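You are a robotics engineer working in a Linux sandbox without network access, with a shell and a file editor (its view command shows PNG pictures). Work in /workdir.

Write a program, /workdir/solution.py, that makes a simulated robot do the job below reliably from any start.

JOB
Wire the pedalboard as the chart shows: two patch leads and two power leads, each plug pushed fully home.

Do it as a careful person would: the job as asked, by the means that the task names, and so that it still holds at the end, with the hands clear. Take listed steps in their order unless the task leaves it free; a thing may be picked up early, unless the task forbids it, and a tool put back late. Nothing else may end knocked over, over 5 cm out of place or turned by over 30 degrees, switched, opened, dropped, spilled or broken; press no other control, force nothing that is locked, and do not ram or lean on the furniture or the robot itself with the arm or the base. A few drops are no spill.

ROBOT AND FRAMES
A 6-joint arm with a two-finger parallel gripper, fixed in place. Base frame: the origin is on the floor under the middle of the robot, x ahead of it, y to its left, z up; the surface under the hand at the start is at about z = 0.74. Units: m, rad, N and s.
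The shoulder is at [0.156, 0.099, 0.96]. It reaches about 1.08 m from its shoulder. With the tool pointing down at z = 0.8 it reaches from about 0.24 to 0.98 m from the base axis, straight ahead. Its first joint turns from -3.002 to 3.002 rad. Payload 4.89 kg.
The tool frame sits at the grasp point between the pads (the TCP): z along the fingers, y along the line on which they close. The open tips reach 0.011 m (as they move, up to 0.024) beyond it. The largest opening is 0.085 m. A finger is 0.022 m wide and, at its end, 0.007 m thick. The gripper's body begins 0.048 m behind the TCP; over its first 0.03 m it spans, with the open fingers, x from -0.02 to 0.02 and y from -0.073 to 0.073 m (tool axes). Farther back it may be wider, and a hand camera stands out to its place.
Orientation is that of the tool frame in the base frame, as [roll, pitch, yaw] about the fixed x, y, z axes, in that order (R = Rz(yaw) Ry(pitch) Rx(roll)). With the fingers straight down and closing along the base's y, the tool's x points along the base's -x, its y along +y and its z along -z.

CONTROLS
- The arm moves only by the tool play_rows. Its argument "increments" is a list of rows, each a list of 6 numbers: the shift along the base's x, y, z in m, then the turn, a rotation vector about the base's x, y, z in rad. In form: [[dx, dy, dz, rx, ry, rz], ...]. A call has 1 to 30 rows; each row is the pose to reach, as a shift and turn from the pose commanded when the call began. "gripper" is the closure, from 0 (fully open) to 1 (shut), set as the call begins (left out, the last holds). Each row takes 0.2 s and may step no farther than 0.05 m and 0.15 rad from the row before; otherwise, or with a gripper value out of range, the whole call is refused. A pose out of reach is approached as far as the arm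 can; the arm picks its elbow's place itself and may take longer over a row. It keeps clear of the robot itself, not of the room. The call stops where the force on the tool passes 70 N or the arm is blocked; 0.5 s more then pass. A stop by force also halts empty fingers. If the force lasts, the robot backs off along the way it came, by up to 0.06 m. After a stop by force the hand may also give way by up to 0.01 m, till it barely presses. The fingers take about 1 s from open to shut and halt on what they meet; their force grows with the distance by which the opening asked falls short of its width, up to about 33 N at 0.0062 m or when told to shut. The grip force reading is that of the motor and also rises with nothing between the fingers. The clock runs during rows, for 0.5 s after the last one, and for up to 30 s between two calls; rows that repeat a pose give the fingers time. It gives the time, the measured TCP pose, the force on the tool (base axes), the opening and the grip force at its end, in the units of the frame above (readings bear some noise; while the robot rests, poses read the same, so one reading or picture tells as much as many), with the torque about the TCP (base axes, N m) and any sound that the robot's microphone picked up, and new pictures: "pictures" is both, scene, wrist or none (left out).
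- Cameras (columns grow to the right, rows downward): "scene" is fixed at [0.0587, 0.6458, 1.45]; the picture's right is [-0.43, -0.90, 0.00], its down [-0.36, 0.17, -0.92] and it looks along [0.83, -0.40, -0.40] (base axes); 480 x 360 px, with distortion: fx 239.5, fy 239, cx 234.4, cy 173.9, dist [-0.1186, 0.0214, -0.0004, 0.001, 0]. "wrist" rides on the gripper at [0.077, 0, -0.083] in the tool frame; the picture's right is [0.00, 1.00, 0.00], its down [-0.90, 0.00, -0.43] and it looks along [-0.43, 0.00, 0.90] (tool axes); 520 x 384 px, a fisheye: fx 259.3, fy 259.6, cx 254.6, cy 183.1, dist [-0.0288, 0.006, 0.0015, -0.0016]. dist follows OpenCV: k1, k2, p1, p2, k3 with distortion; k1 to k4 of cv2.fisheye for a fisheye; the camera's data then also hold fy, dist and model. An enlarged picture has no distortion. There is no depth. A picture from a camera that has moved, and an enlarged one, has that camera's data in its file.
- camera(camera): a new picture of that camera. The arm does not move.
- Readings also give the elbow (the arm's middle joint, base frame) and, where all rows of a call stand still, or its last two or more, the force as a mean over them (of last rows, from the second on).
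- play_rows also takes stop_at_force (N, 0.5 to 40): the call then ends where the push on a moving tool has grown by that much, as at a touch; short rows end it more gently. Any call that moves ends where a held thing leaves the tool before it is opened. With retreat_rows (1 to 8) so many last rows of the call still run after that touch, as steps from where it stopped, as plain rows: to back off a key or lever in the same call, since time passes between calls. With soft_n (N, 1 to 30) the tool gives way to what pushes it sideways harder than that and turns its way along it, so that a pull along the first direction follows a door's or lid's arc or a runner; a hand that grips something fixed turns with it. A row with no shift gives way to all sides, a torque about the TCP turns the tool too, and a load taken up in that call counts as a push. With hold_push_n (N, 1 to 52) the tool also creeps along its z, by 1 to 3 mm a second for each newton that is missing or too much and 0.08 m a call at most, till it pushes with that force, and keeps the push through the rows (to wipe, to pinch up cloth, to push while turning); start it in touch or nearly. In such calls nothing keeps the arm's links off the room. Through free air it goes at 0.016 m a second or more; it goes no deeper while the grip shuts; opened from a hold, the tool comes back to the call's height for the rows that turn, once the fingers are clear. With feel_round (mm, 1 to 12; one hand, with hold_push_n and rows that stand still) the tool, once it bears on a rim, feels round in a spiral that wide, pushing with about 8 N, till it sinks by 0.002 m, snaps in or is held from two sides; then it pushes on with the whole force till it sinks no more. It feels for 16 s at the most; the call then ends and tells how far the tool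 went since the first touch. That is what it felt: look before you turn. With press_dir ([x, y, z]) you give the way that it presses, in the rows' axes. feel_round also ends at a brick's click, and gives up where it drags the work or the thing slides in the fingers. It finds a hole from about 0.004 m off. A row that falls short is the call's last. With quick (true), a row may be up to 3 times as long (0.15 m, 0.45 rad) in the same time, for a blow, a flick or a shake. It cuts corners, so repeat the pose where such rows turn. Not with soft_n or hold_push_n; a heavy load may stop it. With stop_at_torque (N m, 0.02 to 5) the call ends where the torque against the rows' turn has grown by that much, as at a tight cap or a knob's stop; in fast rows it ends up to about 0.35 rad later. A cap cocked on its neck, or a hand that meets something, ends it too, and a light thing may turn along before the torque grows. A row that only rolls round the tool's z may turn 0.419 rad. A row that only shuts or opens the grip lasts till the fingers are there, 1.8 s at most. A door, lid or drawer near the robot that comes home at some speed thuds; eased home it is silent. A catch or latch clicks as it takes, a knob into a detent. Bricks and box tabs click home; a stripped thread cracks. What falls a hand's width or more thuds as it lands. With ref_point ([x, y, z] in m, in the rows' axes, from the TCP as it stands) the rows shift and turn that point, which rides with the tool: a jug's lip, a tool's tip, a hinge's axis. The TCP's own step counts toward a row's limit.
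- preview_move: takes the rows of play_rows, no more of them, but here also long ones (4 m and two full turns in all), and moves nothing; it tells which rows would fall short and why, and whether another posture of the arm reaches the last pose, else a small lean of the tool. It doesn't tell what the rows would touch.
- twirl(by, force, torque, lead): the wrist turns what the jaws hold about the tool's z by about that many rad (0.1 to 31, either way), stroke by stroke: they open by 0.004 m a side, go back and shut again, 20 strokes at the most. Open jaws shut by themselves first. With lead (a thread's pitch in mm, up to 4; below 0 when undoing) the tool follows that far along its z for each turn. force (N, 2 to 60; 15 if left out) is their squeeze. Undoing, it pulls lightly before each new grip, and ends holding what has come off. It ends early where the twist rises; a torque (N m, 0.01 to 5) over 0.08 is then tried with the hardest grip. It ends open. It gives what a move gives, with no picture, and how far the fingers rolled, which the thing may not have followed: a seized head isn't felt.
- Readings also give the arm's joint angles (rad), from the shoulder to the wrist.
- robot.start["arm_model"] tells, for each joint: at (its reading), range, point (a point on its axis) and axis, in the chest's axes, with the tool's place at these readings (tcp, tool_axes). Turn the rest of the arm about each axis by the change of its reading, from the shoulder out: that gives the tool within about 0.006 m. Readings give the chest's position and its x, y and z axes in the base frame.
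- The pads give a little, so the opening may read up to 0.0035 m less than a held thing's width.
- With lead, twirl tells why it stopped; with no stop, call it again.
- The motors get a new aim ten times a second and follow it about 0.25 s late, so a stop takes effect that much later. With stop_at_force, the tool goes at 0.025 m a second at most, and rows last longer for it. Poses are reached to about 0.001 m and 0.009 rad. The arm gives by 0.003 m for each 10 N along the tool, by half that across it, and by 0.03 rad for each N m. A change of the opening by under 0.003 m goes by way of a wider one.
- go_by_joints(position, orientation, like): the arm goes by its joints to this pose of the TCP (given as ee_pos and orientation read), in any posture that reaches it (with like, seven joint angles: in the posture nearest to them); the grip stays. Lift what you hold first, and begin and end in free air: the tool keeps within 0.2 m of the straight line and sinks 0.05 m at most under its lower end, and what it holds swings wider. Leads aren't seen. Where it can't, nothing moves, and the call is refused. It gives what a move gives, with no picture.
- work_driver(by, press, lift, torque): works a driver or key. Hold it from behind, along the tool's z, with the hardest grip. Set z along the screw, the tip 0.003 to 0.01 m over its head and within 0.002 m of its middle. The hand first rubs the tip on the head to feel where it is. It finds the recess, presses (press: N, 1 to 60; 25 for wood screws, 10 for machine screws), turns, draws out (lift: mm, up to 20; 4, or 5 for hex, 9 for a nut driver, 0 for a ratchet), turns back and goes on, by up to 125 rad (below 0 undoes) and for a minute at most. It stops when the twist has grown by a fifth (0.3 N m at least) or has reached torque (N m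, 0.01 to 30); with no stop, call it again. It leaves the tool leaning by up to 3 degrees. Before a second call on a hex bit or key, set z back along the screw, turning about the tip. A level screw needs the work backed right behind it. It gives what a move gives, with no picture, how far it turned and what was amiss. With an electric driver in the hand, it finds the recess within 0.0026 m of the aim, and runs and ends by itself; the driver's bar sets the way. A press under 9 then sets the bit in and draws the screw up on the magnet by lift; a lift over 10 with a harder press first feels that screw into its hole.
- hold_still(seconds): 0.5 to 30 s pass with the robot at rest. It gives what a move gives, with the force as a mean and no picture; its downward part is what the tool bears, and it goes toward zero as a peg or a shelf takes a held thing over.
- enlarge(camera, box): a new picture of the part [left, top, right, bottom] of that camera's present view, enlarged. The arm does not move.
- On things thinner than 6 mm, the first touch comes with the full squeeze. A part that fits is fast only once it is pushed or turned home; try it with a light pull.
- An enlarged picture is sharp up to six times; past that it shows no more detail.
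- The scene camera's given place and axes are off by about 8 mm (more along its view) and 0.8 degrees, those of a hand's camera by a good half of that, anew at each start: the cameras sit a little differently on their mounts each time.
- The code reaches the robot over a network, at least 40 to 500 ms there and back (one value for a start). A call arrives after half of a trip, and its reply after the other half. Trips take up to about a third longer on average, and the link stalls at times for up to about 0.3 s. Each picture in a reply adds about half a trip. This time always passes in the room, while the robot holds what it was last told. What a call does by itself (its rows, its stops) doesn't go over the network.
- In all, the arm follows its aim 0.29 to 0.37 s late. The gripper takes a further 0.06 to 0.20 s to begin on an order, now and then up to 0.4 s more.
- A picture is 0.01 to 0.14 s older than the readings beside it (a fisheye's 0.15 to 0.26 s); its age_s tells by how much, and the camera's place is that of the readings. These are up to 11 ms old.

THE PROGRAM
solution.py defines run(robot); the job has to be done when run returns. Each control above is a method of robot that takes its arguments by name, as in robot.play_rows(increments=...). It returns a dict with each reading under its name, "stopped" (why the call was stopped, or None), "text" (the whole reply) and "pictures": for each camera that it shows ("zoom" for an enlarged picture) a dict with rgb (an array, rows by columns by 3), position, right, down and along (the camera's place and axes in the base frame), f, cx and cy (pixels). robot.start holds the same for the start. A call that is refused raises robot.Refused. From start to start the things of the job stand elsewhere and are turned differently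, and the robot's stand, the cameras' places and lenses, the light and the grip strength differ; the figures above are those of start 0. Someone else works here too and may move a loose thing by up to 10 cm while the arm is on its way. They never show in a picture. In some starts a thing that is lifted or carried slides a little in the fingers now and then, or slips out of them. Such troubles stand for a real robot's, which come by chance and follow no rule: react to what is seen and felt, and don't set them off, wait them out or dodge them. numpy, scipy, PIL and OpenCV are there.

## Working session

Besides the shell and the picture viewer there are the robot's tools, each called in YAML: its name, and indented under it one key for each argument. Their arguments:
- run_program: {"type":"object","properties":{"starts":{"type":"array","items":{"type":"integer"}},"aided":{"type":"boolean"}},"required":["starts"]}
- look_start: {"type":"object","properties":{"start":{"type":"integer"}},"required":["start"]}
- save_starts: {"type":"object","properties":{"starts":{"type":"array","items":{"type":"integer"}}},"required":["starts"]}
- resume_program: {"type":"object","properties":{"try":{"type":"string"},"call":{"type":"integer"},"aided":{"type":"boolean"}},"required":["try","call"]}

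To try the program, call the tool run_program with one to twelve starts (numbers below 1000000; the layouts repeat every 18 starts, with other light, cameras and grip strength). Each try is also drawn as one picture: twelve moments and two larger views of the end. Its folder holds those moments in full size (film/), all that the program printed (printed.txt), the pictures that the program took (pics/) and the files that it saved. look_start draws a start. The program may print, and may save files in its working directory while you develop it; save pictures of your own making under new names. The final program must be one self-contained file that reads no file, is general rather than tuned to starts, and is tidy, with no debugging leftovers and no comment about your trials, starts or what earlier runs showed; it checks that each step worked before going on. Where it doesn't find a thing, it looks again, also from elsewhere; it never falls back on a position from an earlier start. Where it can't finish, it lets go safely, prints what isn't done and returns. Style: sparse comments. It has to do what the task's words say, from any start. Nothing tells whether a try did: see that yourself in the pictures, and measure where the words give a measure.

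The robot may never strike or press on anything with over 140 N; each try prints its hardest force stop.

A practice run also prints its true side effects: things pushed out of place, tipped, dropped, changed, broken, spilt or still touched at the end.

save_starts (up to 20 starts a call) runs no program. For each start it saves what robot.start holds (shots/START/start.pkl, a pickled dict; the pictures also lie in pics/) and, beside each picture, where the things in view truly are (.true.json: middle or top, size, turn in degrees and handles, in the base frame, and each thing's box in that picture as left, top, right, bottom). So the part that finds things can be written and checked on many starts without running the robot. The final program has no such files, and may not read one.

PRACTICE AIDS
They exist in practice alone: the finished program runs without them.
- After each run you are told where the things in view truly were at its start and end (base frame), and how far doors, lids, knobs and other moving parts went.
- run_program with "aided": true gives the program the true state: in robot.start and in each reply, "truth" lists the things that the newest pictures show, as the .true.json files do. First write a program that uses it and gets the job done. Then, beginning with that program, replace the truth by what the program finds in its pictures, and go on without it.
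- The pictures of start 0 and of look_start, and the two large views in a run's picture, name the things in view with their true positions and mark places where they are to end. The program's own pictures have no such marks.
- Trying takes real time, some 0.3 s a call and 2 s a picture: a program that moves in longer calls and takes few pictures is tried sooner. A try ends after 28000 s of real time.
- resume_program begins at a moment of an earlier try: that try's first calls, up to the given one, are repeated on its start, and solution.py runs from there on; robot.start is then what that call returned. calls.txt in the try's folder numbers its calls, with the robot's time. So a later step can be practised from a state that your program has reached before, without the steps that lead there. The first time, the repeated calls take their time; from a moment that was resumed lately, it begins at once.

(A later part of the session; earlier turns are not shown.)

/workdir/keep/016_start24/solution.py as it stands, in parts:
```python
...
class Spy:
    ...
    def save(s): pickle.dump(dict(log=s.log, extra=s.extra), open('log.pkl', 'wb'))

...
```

View /workdir/v/charts2.png

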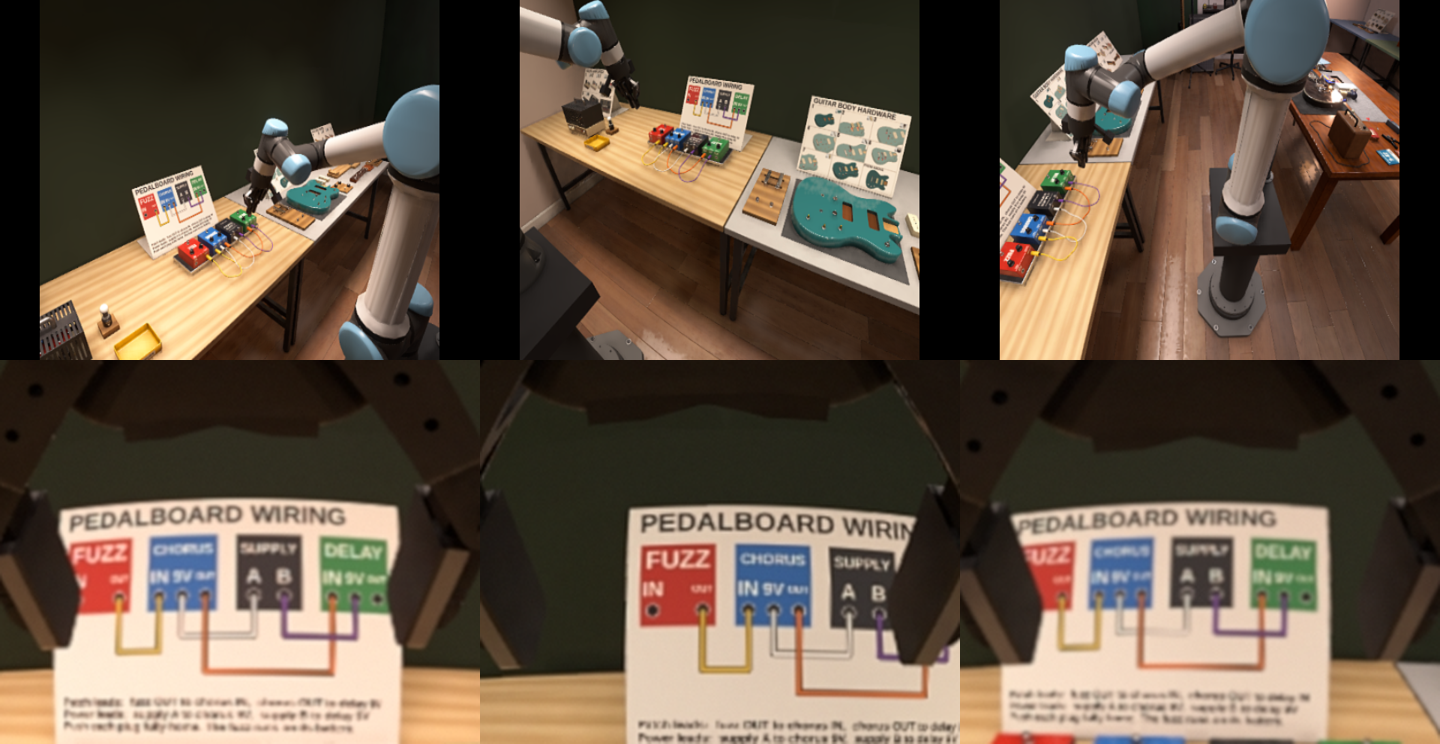

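run_program:
  starts: [1001,20402,31337,47218,150003,262144,399991,512345,640010,777777,850005,999998]

```text
start 1001: the program ran to its end; ended at 530 s after 322 calls; force stops 0; side effects: none; picture: runs/019_start1001/film.png
truly, at the start (base frame, m): yellow patch lead middle [0.632, 0.313, 0.744]; yellow patch plug middle [0.742, 0.333, 0.747], turned -100.0 degrees; yellow patch plug middle [0.728, 0.254, 0.747], turned -100.0 degrees; white power lead middle [0.682, 0.14, 0.743]; white power plug middle [0.776, 0.188, 0.746], turned -85.0 degrees; white power plug middle [0.783, 0.109, 0.746], turned -85.0 degrees; orange patch lead middle [0.631, 0.001, 0.744]; orange patch plug middle [0.736, 0.04, 0.747], turned -91.0 degrees; orange patch plug middle [0.735, -0.04, 0.747], turned -91.0 degrees; purple power lead middle [0.672, -0.18, 0.743]; purple power plug middle [0.744, -0.101, 0.746], turned -65.0 degrees; purple power plug middle [0.778, -0.174, 0.746], turned -65.0 degrees
truly, at the end (base frame, m): yellow patch lead middle [0.75, 0.208, 0.767]; yellow patch plug middle [0.853, 0.242, 0.781], turned -91.0 degrees; yellow patch plug middle [0.852, 0.186, 0.781], turned -91.0 degrees; white power lead middle [0.75, 0.116, 0.762]; white power plug middle [0.845, 0.155, 0.781], turned -91.0 degrees; white power plug middle [0.843, 0.06, 0.781], turned -91.0 degrees; orange patch lead middle [0.751, 0.042, 0.768]; orange patch plug middle [0.851, 0.124, 0.781], turned -91.0 degrees; orange patch plug middle [0.847, -0.044, 0.781], turned -92.0 degrees; purple power lead middle [0.745, -0.024, 0.766]; purple power plug middle [0.842, 0.02, 0.781], turned -91.0 degrees; purple power plug middle [0.84, -0.075, 0.781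], turned -91.0 degrees; pedalboard middle [0.926, 0.097, 0.781], turned -91.0 degrees
All eight plugs are home.

start 20402: the program ran to its end; ended at 662 s after 341 calls; force stops 0; side effects: none; picture: runs/019_start20402/film.png
truly, at the start (base frame, m): yellow patch lead middle [0.572, 0.284, 0.745]; yellow patch plug middle [0.66, 0.353, 0.747], turned -73.0 degrees; yellow patch plug middle [0.684, 0.277, 0.747], turned -73.0 degrees; white power lead middle [0.631, 0.221, 0.743]; white power plug middle [0.712, 0.151, 0.746], turned -109.0 degrees; orange patch lead middle [0.604, 0.076, 0.744]; orange patch plug middle [0.716, 0.082, 0.747], turned -108.0 degrees; orange patch plug middle [0.692, 0.005, 0.747], turned -108.0 degrees; purple power lead middle [0.647, -0.086, 0.743]; purple power plug middle [0.744, -0.042, 0.746], turned -88.0 degrees; purple power plug middle [0.747, -0.122, 0.746], turned -88.0 degrees; yellow scrap tray middle [0.67, 0.63, 0.755], turned -90.0 degrees
truly, at the end (base frame, m): yellow patch lead middle [0.688, 0.199, 0.771]; yellow patch plug middle [0.791, 0.236, 0.781], turned -88.0 degrees; yellow patch plug middle [0.792, 0.18, 0.781], turned -88.0 degrees; white power lead middle [0.693, 0.108, 0.768]; white power plug middle [0.787, 0.149, 0.781], turned -88.0 degrees; white power plug middle [0.79, 0.054, 0.781], turned -88.0 degrees; orange patch lead middle [0.701, 0.03, 0.766]; orange patch plug middle [0.794, 0.118, 0.781], turned -88.0 degrees; orange patch plug middle [0.8, -0.049, 0.781], turned -88.0 degrees; purple power lead middle [0.698, -0.035, 0.761]; purple power plug middle [0.792, 0.014, 0.781], turned -88.0 degrees; purple power plug middle [0.795, -0.081,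 0.781], turned -88.0 degrees; pedalboard middle [0.871, 0.096, 0.781], turned -88.0 degrees
All eight plugs are home.

start 31337: the program ran to its end; ended at 624 s after 355 calls; force stops 0; side effects: none; picture: runs/019_start31337/film.png
truly, at the start (base frame, m): yellow patch lead middle [0.598, 0.202, 0.743]; yellow patch plug middle [0.699, 0.251, 0.747], turned -85.0 degrees; yellow patch plug middle [0.706, 0.172, 0.747], turned -85.0 degrees; white power lead middle [0.68, 0.114, 0.743]; white power plug middle [0.787, 0.125, 0.746], turned -108.0 degrees; orange patch lead middle [0.64, -0.037, 0.744]; orange patch plug middle [0.749, -0.012, 0.747], turned -98.0 degrees; orange patch plug middle [0.738, -0.091, 0.747], turned -98.0 degrees; purple power lead middle [0.658, -0.181, 0.743]; purple power plug middle [0.764, -0.192, 0.746], turned -118.0 degrees; purple power plug middle [0.726, -0.262, 0.746], turned -118.0 degrees; tailpiece stud middle [0.73, -0.452, 0.756], turned -90.0 degrees
truly, at the end (base frame, m): yellow patch lead middle [0.752, 0.131, 0.768]; yellow patch plug middle [0.856, 0.162, 0.781], turned -93.0 degrees; yellow patch plug middle [0.854, 0.106, 0.781], turned -92.0 degrees; white power lead middle [0.748, 0.038, 0.765]; white power plug middle [0.846, 0.075, 0.781], turned -93.0 degrees; white power plug middle [0.842, -0.02, 0.781], turned -93.0 degrees; orange patch lead middle [0.75, -0.035, 0.766]; orange patch plug middle [0.851, 0.044, 0.781], turned -92.0 degrees; orange patch plug middle [0.843, -0.124, 0.781], turned -93.0 degrees; purple power lead middle [0.742, -0.101, 0.764]; purple power plug middle [0.84, -0.06, 0.781], turned -93.0 degrees; purple power plug middle [0.835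, -0.155, 0.781], turned -92.0 degrees; pedalboard middle [0.925, 0.015, 0.781], turned -93.0 degrees
All eight plugs are home.

start 47218: the program ran to its end; ended at 591 s after 347 calls; force stops 0; side effects: none; picture: runs/019_start47218/film.png
truly, at the start (base frame, m): yellow patch lead middle [0.715, 0.301, 0.744]; yellow patch plug middle [0.821, 0.337, 0.747], turned -92.0 degrees; yellow patch plug middle [0.818, 0.257, 0.747], turned -92.0 degrees; white power lead middle [0.701, 0.167, 0.743]; white power plug middle [0.801, 0.204, 0.746], turned -92.0 degrees; white power plug middle [0.798, 0.124, 0.746], turned -92.0 degrees; orange patch lead middle [0.728, 0.018, 0.744]; orange patch plug middle [0.825, 0.075, 0.747], turned -80.0 degrees; orange patch plug middle [0.839, -0.003, 0.747], turned -80.0 degrees; purple power lead middle [0.747, -0.116, 0.743]; purple power plug middle [0.853, -0.125, 0.746], turned -73.0 degrees
truly, at the end (base frame, m): yellow patch lead middle [0.798, 0.174, 0.77]; yellow patch plug middle [0.902, 0.206, 0.781], turned -91.0 degrees; yellow patch plug middle [0.902, 0.15, 0.781], turned -90.0 degrees; white power lead middle [0.799, 0.083, 0.768]; white power plug middle [0.895, 0.119, 0.781], turned -91.0 degrees; white power plug middle [0.895, 0.024, 0.781], turned -91.0 degrees; orange patch lead middle [0.803, 0.005, 0.769]; orange patch plug middle [0.901, 0.088, 0.781], turned -90.0 degrees; orange patch plug middle [0.9, -0.08, 0.781], turned -91.0 degrees; purple power lead middle [0.798, -0.062, 0.761]; purple power plug middle [0.894, -0.016, 0.781], turned -90.0 degrees; purple power plug middle [0.893, -0.111, 0.781], turned -91.0 degrees
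All eight plugs are home.

start 150003: the program ran to its end; ended at 611 s after 323 calls; force stops 0; side effects: none; picture: runs/019_start150003/film.png
truly, at the start (base frame, m): yellow patch lead middle [0.692, 0.215, 0.745]; yellow patch plug middle [0.8, 0.247, 0.747], turned -94.0 degrees; yellow patch plug middle [0.794, 0.167, 0.747], turned -95.0 degrees; white power lead middle [0.739, 0.173, 0.743]; white power plug middle [0.839, 0.21, 0.746], turned -92.0 degrees; white power plug middle [0.836, 0.13, 0.746], turned -92.0 degrees; orange patch lead middle [0.719, 0.048, 0.744]; orange patch plug middle [0.794, -0.036, 0.747], turned -117.0 degrees; purple power lead middle [0.709, -0.11, 0.743]; purple power plug middle [0.816, -0.109, 0.746], turned -112.0 degrees; purple power plug middle [0.786, -0.183, 0.746], turned -112.0 degrees
truly, at the end (base frame, m): yellow patch lead middle [0.798, 0.214, 0.766]; yellow patch plug middle [0.896, 0.259, 0.781], turned -87.0 degrees; yellow patch plug middle [0.899, 0.203, 0.781], turned -87.0 degrees; white power lead middle [0.802, 0.122, 0.761]; white power plug middle [0.894, 0.172, 0.781], turned -87.0 degrees; white power plug middle [0.899, 0.077, 0.781], turned -87.0 degrees; orange patch lead middle [0.809, 0.053, 0.767]; orange patch plug middle [0.902, 0.141, 0.781], turned -87.0 degrees; orange patch plug middle [0.91, -0.027, 0.781], turned -88.0 degrees; purple power lead middle [0.807, -0.014, 0.765]; purple power plug middle [0.905, -0.058, 0.781], turned -87.0 degrees
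All eight plugs are home.

start 262144: the program ran to its end; ended at 542 s after 323 calls; force stops 0; side effects: none; picture: runs/019_start262144/film.png
truly, at the start (base frame, m): yellow patch lead middle [0.627, 0.183, 0.744]; yellow patch plug middle [0.716, 0.252, 0.747], turned -73.0 degrees; yellow patch plug middle [0.739, 0.175, 0.747], turned -73.0 degrees; white power lead middle [0.615, 0.038, 0.743]; white power plug middle [0.697, 0.105, 0.746], turned -73.0 degrees; white power plug middle [0.72, 0.029, 0.746], turned -73.0 degrees; orange patch lead middle [0.606, -0.087, 0.744]; orange patch plug middle [0.716, -0.064, 0.747], turned -99.0 degrees; orange patch plug middle [0.704, -0.143, 0.747], turned -99.0 degrees; purple power lead middle [0.568, -0.24, 0.743]; purple power plug middle [0.656, -0.299, 0.746], turned -102.0 degrees; tailpiece stud middle [0.68, -0.502, 0.756], turned -90.0 degrees
truly, at the end (base frame, m): yellow patch lead middle [0.7, 0.062, 0.77]; yellow patch plug middle [0.804, 0.097, 0.781], turned -89.0 degrees; yellow patch plug middle [0.805, 0.041, 0.781], turned -89.0 degrees; white power lead middle [0.704, -0.031, 0.767]; white power plug middle [0.799, 0.01, 0.781], turned -89.0 degrees; white power plug middle [0.801, -0.085, 0.781], turned -89.0 degrees; orange patch lead middle [0.71, -0.107, 0.766]; orange patch plug middle [0.806, -0.021, 0.781], turned -88.0 degrees; orange patch plug middle [0.809, -0.189, 0.781], turned -89.0 degrees; purple power lead middle [0.706, -0.173, 0.765]; purple power plug middle [0.802, -0.125, 0.781], turned -89.0 degrees; purple power plug middle [0.803, -0.22, 0.781], turned -89.0 degrees; pedalboard middle [0.882, -0.044, 0.781], turned -89.0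 degrees
All eight plugs are home.

start 399991: the program ran to its end; ended at 553 s after 328 calls; force stops 0; side effects: none; picture: runs/019_start399991/film.png
truly, at the start (base frame, m): yellow patch lead middle [0.584, 0.274, 0.744]; yellow patch plug middle [0.652, 0.363, 0.747], turned -58.0 degrees; yellow patch plug middle [0.694, 0.295, 0.747], turned -58.0 degrees; white power lead middle [0.629, 0.142, 0.743]; white power plug middle [0.698, 0.223, 0.746], turned -63.0 degrees; white power plug middle [0.735, 0.152, 0.746], turned -63.0 degrees; orange patch lead middle [0.589, 0.08, 0.745]; orange patch plug middle [0.703, 0.075, 0.747], turned -112.0 degrees; orange patch plug middle [0.67, 0.002, 0.747], turned -114.0 degrees; purple power lead middle [0.712, -0.25, 0.743]; purple power plug middle [0.766, -0.158, 0.746], turned -53.0 degrees; purple power plug middle [0.814, -0.222, 0.746], turned -53.0 degrees; tailpiece stud middle [0.68, -0.352, 0.756], turned -90.0 degrees
truly, at the end (base frame, m): yellow patch lead middle [0.709, 0.254, 0.769]; yellow patch plug middle [0.814, 0.282, 0.781], turned -92.0 degrees; yellow patch plug middle [0.812, 0.226, 0.781], turned -92.0 degrees; white power lead middle [0.709, 0.161, 0.763]; white power plug middle [0.804, 0.196, 0.781], turned -92.0 degrees; white power plug middle [0.801, 0.101, 0.781], turned -92.0 degrees; orange patch lead middle [0.709, 0.084, 0.768]; orange patch plug middle [0.809, 0.164, 0.781], turned -91.0 degrees; orange patch plug middle [0.803, -0.003, 0.781], turned -93.0 degrees; purple power lead middle [0.701, 0.017, 0.766]; purple power plug middle [0.799, 0.061, 0.781], turned -92.0 degrees; purple power plug middle [0.796, -0.034, 0.781],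 turned -92.0 degrees; pedalboard middle [0.884, 0.137, 0.781], turned -92.0 degrees
All eight plugs are home.

start 512345: the program ran to its end; ended at 568 s after 321 calls; force stops 0; side effects: none; picture: runs/019_start512345/film.png
truly, at the start (base frame, m): yellow patch lead middle [0.632, 0.313, 0.744]; yellow patch plug middle [0.742, 0.333, 0.747], turned -100.0 degrees; yellow patch plug middle [0.728, 0.254, 0.747], turned -100.0 degrees; white power lead middle [0.682, 0.14, 0.743]; white power plug middle [0.776, 0.188, 0.746], turned -85.0 degrees; orange patch lead middle [0.631, 0.001, 0.744]; orange patch plug middle [0.736, 0.04, 0.747], turned -91.0 degrees; orange patch plug middle [0.735, -0.04, 0.747], turned -91.0 degrees; purple power lead middle [0.672, -0.18, 0.743]; purple power plug middle [0.744, -0.101, 0.746], turned -65.0 degrees; purple power plug middle [0.778, -0.174, 0.746], turned -65.0 degrees
truly, at the end (base frame, m): yellow patch lead middle [0.75, 0.208, 0.767]; yellow patch plug middle [0.853, 0.242, 0.781], turned -91.0 degrees; yellow patch plug middle [0.852, 0.186, 0.781], turned -91.0 degrees; white power lead middle [0.75, 0.116, 0.762]; white power plug middle [0.845, 0.155, 0.781], turned -91.0 degrees; white power plug middle [0.843, 0.06, 0.781], turned -91.0 degrees; orange patch lead middle [0.752, 0.042, 0.768]; orange patch plug middle [0.851, 0.124, 0.781], turned -91.0 degrees; orange patch plug middle [0.847, -0.044, 0.781], turned -92.0 degrees; purple power lead middle [0.745, -0.024, 0.765]; purple power plug middle [0.842, 0.02, 0.781], turned -91.0 degrees; purple power plug middle [0.841, -0.075, 0.781], turned -91.0 degrees; pedalboard middle [0.926, 0.097, 0.781],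 turned -91.0 degrees
All eight plugs are home.

start 640010: the program ran to its end; ended at 731 s after 369 calls; force stops 0; side effects: none; picture: runs/019_start640010/film.png
truly, at the start (base frame, m): yellow patch lead middle [0.654, 0.13, 0.743]; yellow patch plug middle [0.755, 0.18, 0.747], turned -85.0 degrees; yellow patch plug middle [0.762, 0.1, 0.747], turned -85.0 degrees; white power lead middle [0.757, 0.047, 0.743]; white power plug middle [0.861, 0.085, 0.746], turned -98.0 degrees; white power plug middle [0.849, 0.006, 0.746], turned -98.0 degrees; orange patch lead middle [0.736, -0.12, 0.744]; purple power lead middle [0.727, -0.362, 0.743]; purple power plug middle [0.801, -0.285, 0.746], turned -66.0 degrees; purple power plug middle [0.833, -0.358, 0.746], turned -66.0 degrees; tailpiece stud middle [0.78, -0.502, 0.756], turned -90.0 degrees
truly, at the end (base frame, m): yellow patch lead middle [0.8, 0.022, 0.767]; yellow patch plug middle [0.902, 0.061, 0.781], turned -87.0 degrees; yellow patch plug middle [0.904, 0.005, 0.781], turned -87.0 degrees; white power lead middle [0.806, -0.086, 0.763]; white power plug middle [0.899, -0.027, 0.781], turned -88.0 degrees; white power plug middle [0.904, -0.122, 0.781], turned -87.0 degrees; orange patch lead middle [0.814, -0.145, 0.766]; orange patch plug middle [0.907, -0.057, 0.781], turned -87.0 degrees; orange patch plug middle [0.915, -0.225, 0.781], turned -88.0 degrees; purple power lead middle [0.812, -0.212, 0.764]; purple power plug middle [0.906, -0.161, 0.781], turned -87.0 degrees; purple power plug middle [0.91, -0.256, 0.781], turned -87.0 degrees
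All eight plugs are home.

start 777777: the program ran to its end; ended at 870 s after 419 calls; force stops 0; side effects: none; picture: runs/019_start777777/film.png
truly, at the start (base frame, m): yellow patch lead middle [0.619, 0.211, 0.744]; yellow patch plug middle [0.725, 0.249, 0.747], turned -91.0 degrees; yellow patch plug middle [0.723, 0.169, 0.747], turned -91.0 degrees; white power lead middle [0.649, 0.09, 0.743]; white power plug middle [0.755, 0.08, 0.746], turned -117.0 degrees; white power plug middle [0.718, 0.009, 0.746], turned -117.0 degrees; orange patch lead middle [0.594, -0.045, 0.744]; orange patch plug middle [0.704, -0.068, 0.747], turned -122.0 degrees; orange patch plug middle [0.661, -0.135, 0.747], turned -122.0 degrees; purple power lead middle [0.659, -0.248, 0.743]; purple power plug middle [0.759, -0.211, 0.746], turned -92.0 degrees; purple power plug middle [0.756, -0.291, 0.746], turned -92.0 degrees; tailpiece stud middle [0.68, -0.502, 0.756], turned -90.0 degrees
truly, at the end (base frame, m): yellow patch lead middle [0.697, 0.038, 0.765]; yellow patch plug middle [0.8, 0.07, 0.781], turned -87.0 degrees; yellow patch plug middle [0.803, 0.014, 0.781], turned -87.0 degrees; white power lead middle [0.705, -0.064, 0.765]; white power plug middle [0.799, -0.017, 0.781], turned -87.0 degrees; white power plug middle [0.804, -0.112, 0.781], turned -87.0 degrees; orange patch lead middle [0.716, -0.139, 0.767]; orange patch plug middle [0.807, -0.048, 0.781], turned -86.0 degrees; orange patch plug middle [0.816, -0.215, 0.781], turned -87.0 degrees; purple power lead middle [0.714, -0.204, 0.761]; purple power plug middle [0.806, -0.152, 0.781], turned -87.0 degrees; purple power plug middle [0.812, -0.247, 0.781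], turned -87.0 degrees; pedalboard middle [0.884, -0.068, 0.781], turned -87.0 degrees
All eight plugs are home.

start 850005: the program ran to its end; ended at 556 s after 328 calls; force stops 0; side effects: none; picture: runs/019_start850005/film.png
truly, at the start (base frame, m): yellow patch lead middle [0.692, 0.215, 0.745]; yellow patch plug middle [0.8, 0.246, 0.747], turned -94.0 degrees; yellow patch plug middle [0.794, 0.167, 0.747], turned -95.0 degrees; white power lead middle [0.739, 0.173, 0.743]; white power plug middle [0.839, 0.21, 0.746], turned -92.0 degrees; orange patch lead middle [0.719, 0.048, 0.744]; orange patch plug middle [0.83, 0.035, 0.747], turned -117.0 degrees; orange patch plug middle [0.794, -0.036, 0.747], turned -117.0 degrees; purple power lead middle [0.709, -0.11, 0.743]; purple power plug middle [0.816, -0.109, 0.746], turned -112.0 degrees; purple power plug middle [0.786, -0.184, 0.746], turned -112.0 degrees
truly, at the end (base frame, m): yellow patch lead middle [0.797, 0.215, 0.767]; yellow patch plug middle [0.896, 0.259, 0.781], turned -87.0 degrees; yellow patch plug middle [0.899, 0.203, 0.781], turned -87.0 degrees; white power lead middle [0.801, 0.124, 0.762]; white power plug middle [0.894, 0.171, 0.781], turned -87.0 degrees; white power plug middle [0.899, 0.077, 0.781], turned -87.0 degrees; orange patch lead middle [0.809, 0.053, 0.767]; orange patch plug middle [0.902, 0.141, 0.781], turned -87.0 degrees; orange patch plug middle [0.91, -0.027, 0.781], turned -88.0 degrees; purple power lead middle [0.807, -0.014, 0.765]; purple power plug middle [0.901, 0.037, 0.781], turned -87.0 degrees; purple power plug middle [0.905, -0.058, 0.781], turned -87.0 degrees
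All eight plugs are home.

start 999998: the program ran to its end; ended at 619 s after 355 calls; force stops 0; side effects: none; picture: runs/019_start999998/film.png
truly, at the start (base frame, m): yellow patch lead middle [0.572, 0.284, 0.745]; yellow patch plug middle [0.66, 0.353, 0.747], turned -73.0 degrees; yellow patch plug middle [0.684, 0.277, 0.747], turned -73.0 degrees; white power lead middle [0.631, 0.221, 0.743]; white power plug middle [0.737, 0.227, 0.746], turned -110.0 degrees; white power plug middle [0.712, 0.151, 0.746], turned -109.0 degrees; orange patch lead middle [0.604, 0.076, 0.744]; orange patch plug middle [0.716, 0.082, 0.747], turned -108.0 degrees; orange patch plug middle [0.692, 0.005, 0.747], turned -108.0 degrees; purple power lead middle [0.647, -0.086, 0.743]; purple power plug middle [0.744, -0.042, 0.746], turned -88.0 degrees; purple power plug middle [0.747, -0.122, 0.746], turned -88.0 degrees
truly, at the end (base frame, m): yellow patch lead middle [0.687, 0.198, 0.772]; yellow patch plug middle [0.79, 0.236, 0.781], turned -88.0 degrees; yellow patch plug middle [0.792, 0.18, 0.781], turned -88.0 degrees; white power lead middle [0.692, 0.107, 0.768]; white power plug middle [0.787, 0.149, 0.781], turned -88.0 degrees; white power plug middle [0.79, 0.054, 0.781], turned -88.0 degrees; orange patch lead middle [0.701, 0.03, 0.766]; orange patch plug middle [0.794, 0.118, 0.781], turned -88.0 degrees; orange patch plug middle [0.8, -0.049, 0.781], turned -88.0 degrees; purple power lead middle [0.698, -0.035, 0.761]; purple power plug middle [0.791, 0.014, 0.781], turned -88.0 degrees; purple power plug middle [0.795, -0.081, 0.781], turned -88.0 degrees; pedalboard middle [0.871, 0.096, 0.781], turned -88.0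 degrees
All eight plugs are home.
```

```bash
cd /workdir && cp -r runs/019_* keep/ && python3 - <<'E'
import glob, numpy as np
from PIL import Image, ImageDraw
runs = sorted(glob.glob('keep/019_*'), key=lambda r: int(r.split('start')[1]))
W = 140
im = Image.new('RGB', (8 * W + 50, 12 * W))
d = ImageDraw.Draw(im)
for r, run in enumerate(runs):
    z = sorted(glob.glob(run + '/pics/*_zoom.png'))[-8:]
    for c, f in enumerate(z):
        im.paste(Image.open(f).resize((W, W), Image.LANCZOS), (50 + c * W, r * W))
    d.text((3, r * W + W // 2), run.split('start')[1], fill='white')
im.save('v/end2.png')
E
md5sum solution.py keep/final_candidate_1.py keep/019_start999998/solution.py keep/017_start108/solution.py
grep -n "open(\|pickle\|truth\|import \|print(" solution.py; grep -n "#" solution.py
```

```text
afd8b8a3e8f92b245cd08220ca3124a3  solution.py
afd8b8a3e8f92b245cd08220ca3124a3  keep/final_candidate_1.py
afd8b8a3e8f92b245cd08220ca3124a3  keep/019_start999998/solution.py
afd8b8a3e8f92b245cd08220ca3124a3  keep/017_start108/solution.py
2:import cv2
3:import numpy as np
4:from scipy import ndimage
5:from scipy.optimize import least_squares
6:from scipy.spatial.transform import Rotation as Rot
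1179:        print('Trying again:', trouble)
1224:        print('Giving up:', trouble)
1228:        print('The hand may not be clear:', trouble)
1229:    print('Not done: ' + ', '.join(job.missing()) if job.missing() else 'All eight plugs are home.')
128:            # The joints move in coarse steps, so the commanded pose is known only as a mean of readings.
163:# Sockets along the pedals' common front, in mm to the left of the board's middle.
331:# The chart: each lead's make and its two sockets, from left to right.
376:# Colours as multiples of the wooden table's red, green and blue.
471:    # Only the upper faces of a white body are sure to show; the others may pass for its shadow.
545:    # From the hand's camera, a plug that has sunk looks like one that has slid back.
564:# The hand's outline in mm: height over the fingertips, half its depth, and its width beyond a pad.
645:            # What is left unexplained may be hidden in one view, or in two where it hugs the plug.
704:        # Balls that belong to this plug or its cable get their distance behind the tip.
761:            # A plug follows its cable only lengthwise.
775:                # A hanging cable, once met, is pushed along for the rest of the way.
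782:                # Let go of, a lead springs back part of the way.
828:# Views for the survey: the pedal, the hand's yaw and lean in degrees, and the camera's distance.
1058:        # A camera that sits off the hand's middle sees the socket between the fingers only from a little aside.
```

View /workdir/v/end2.png

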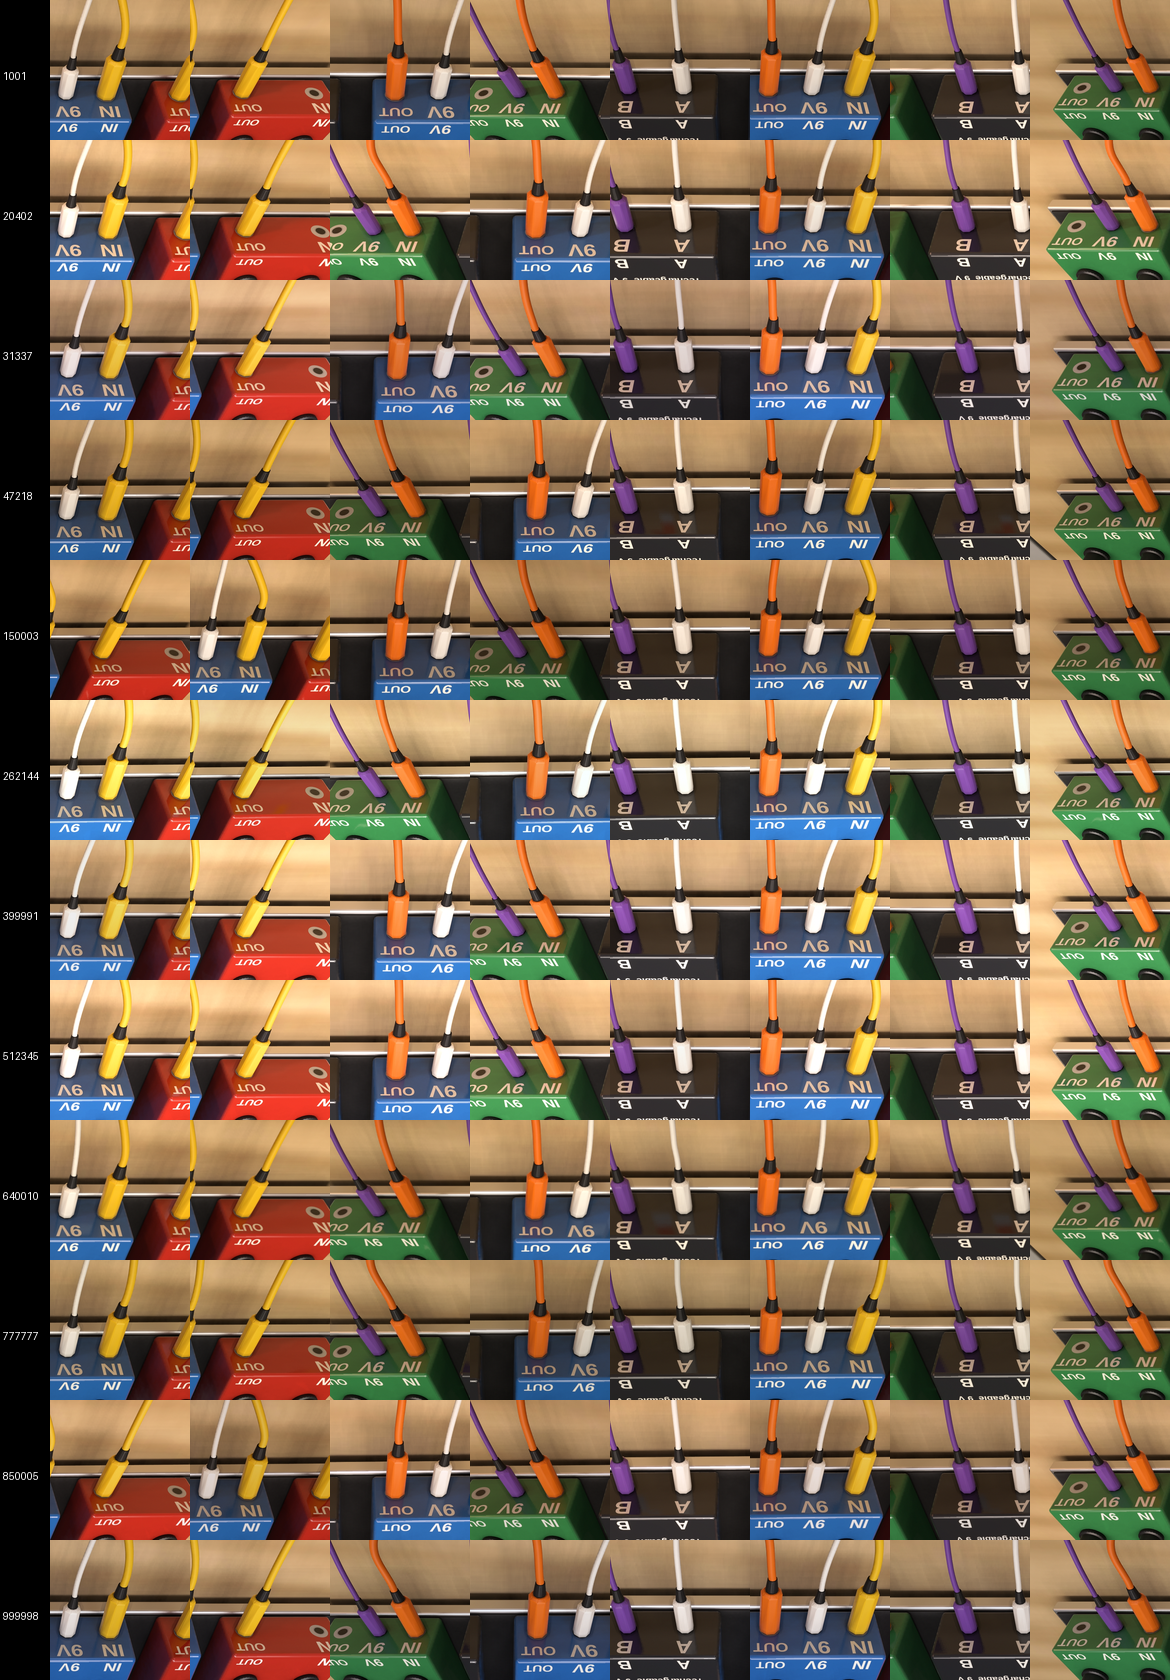

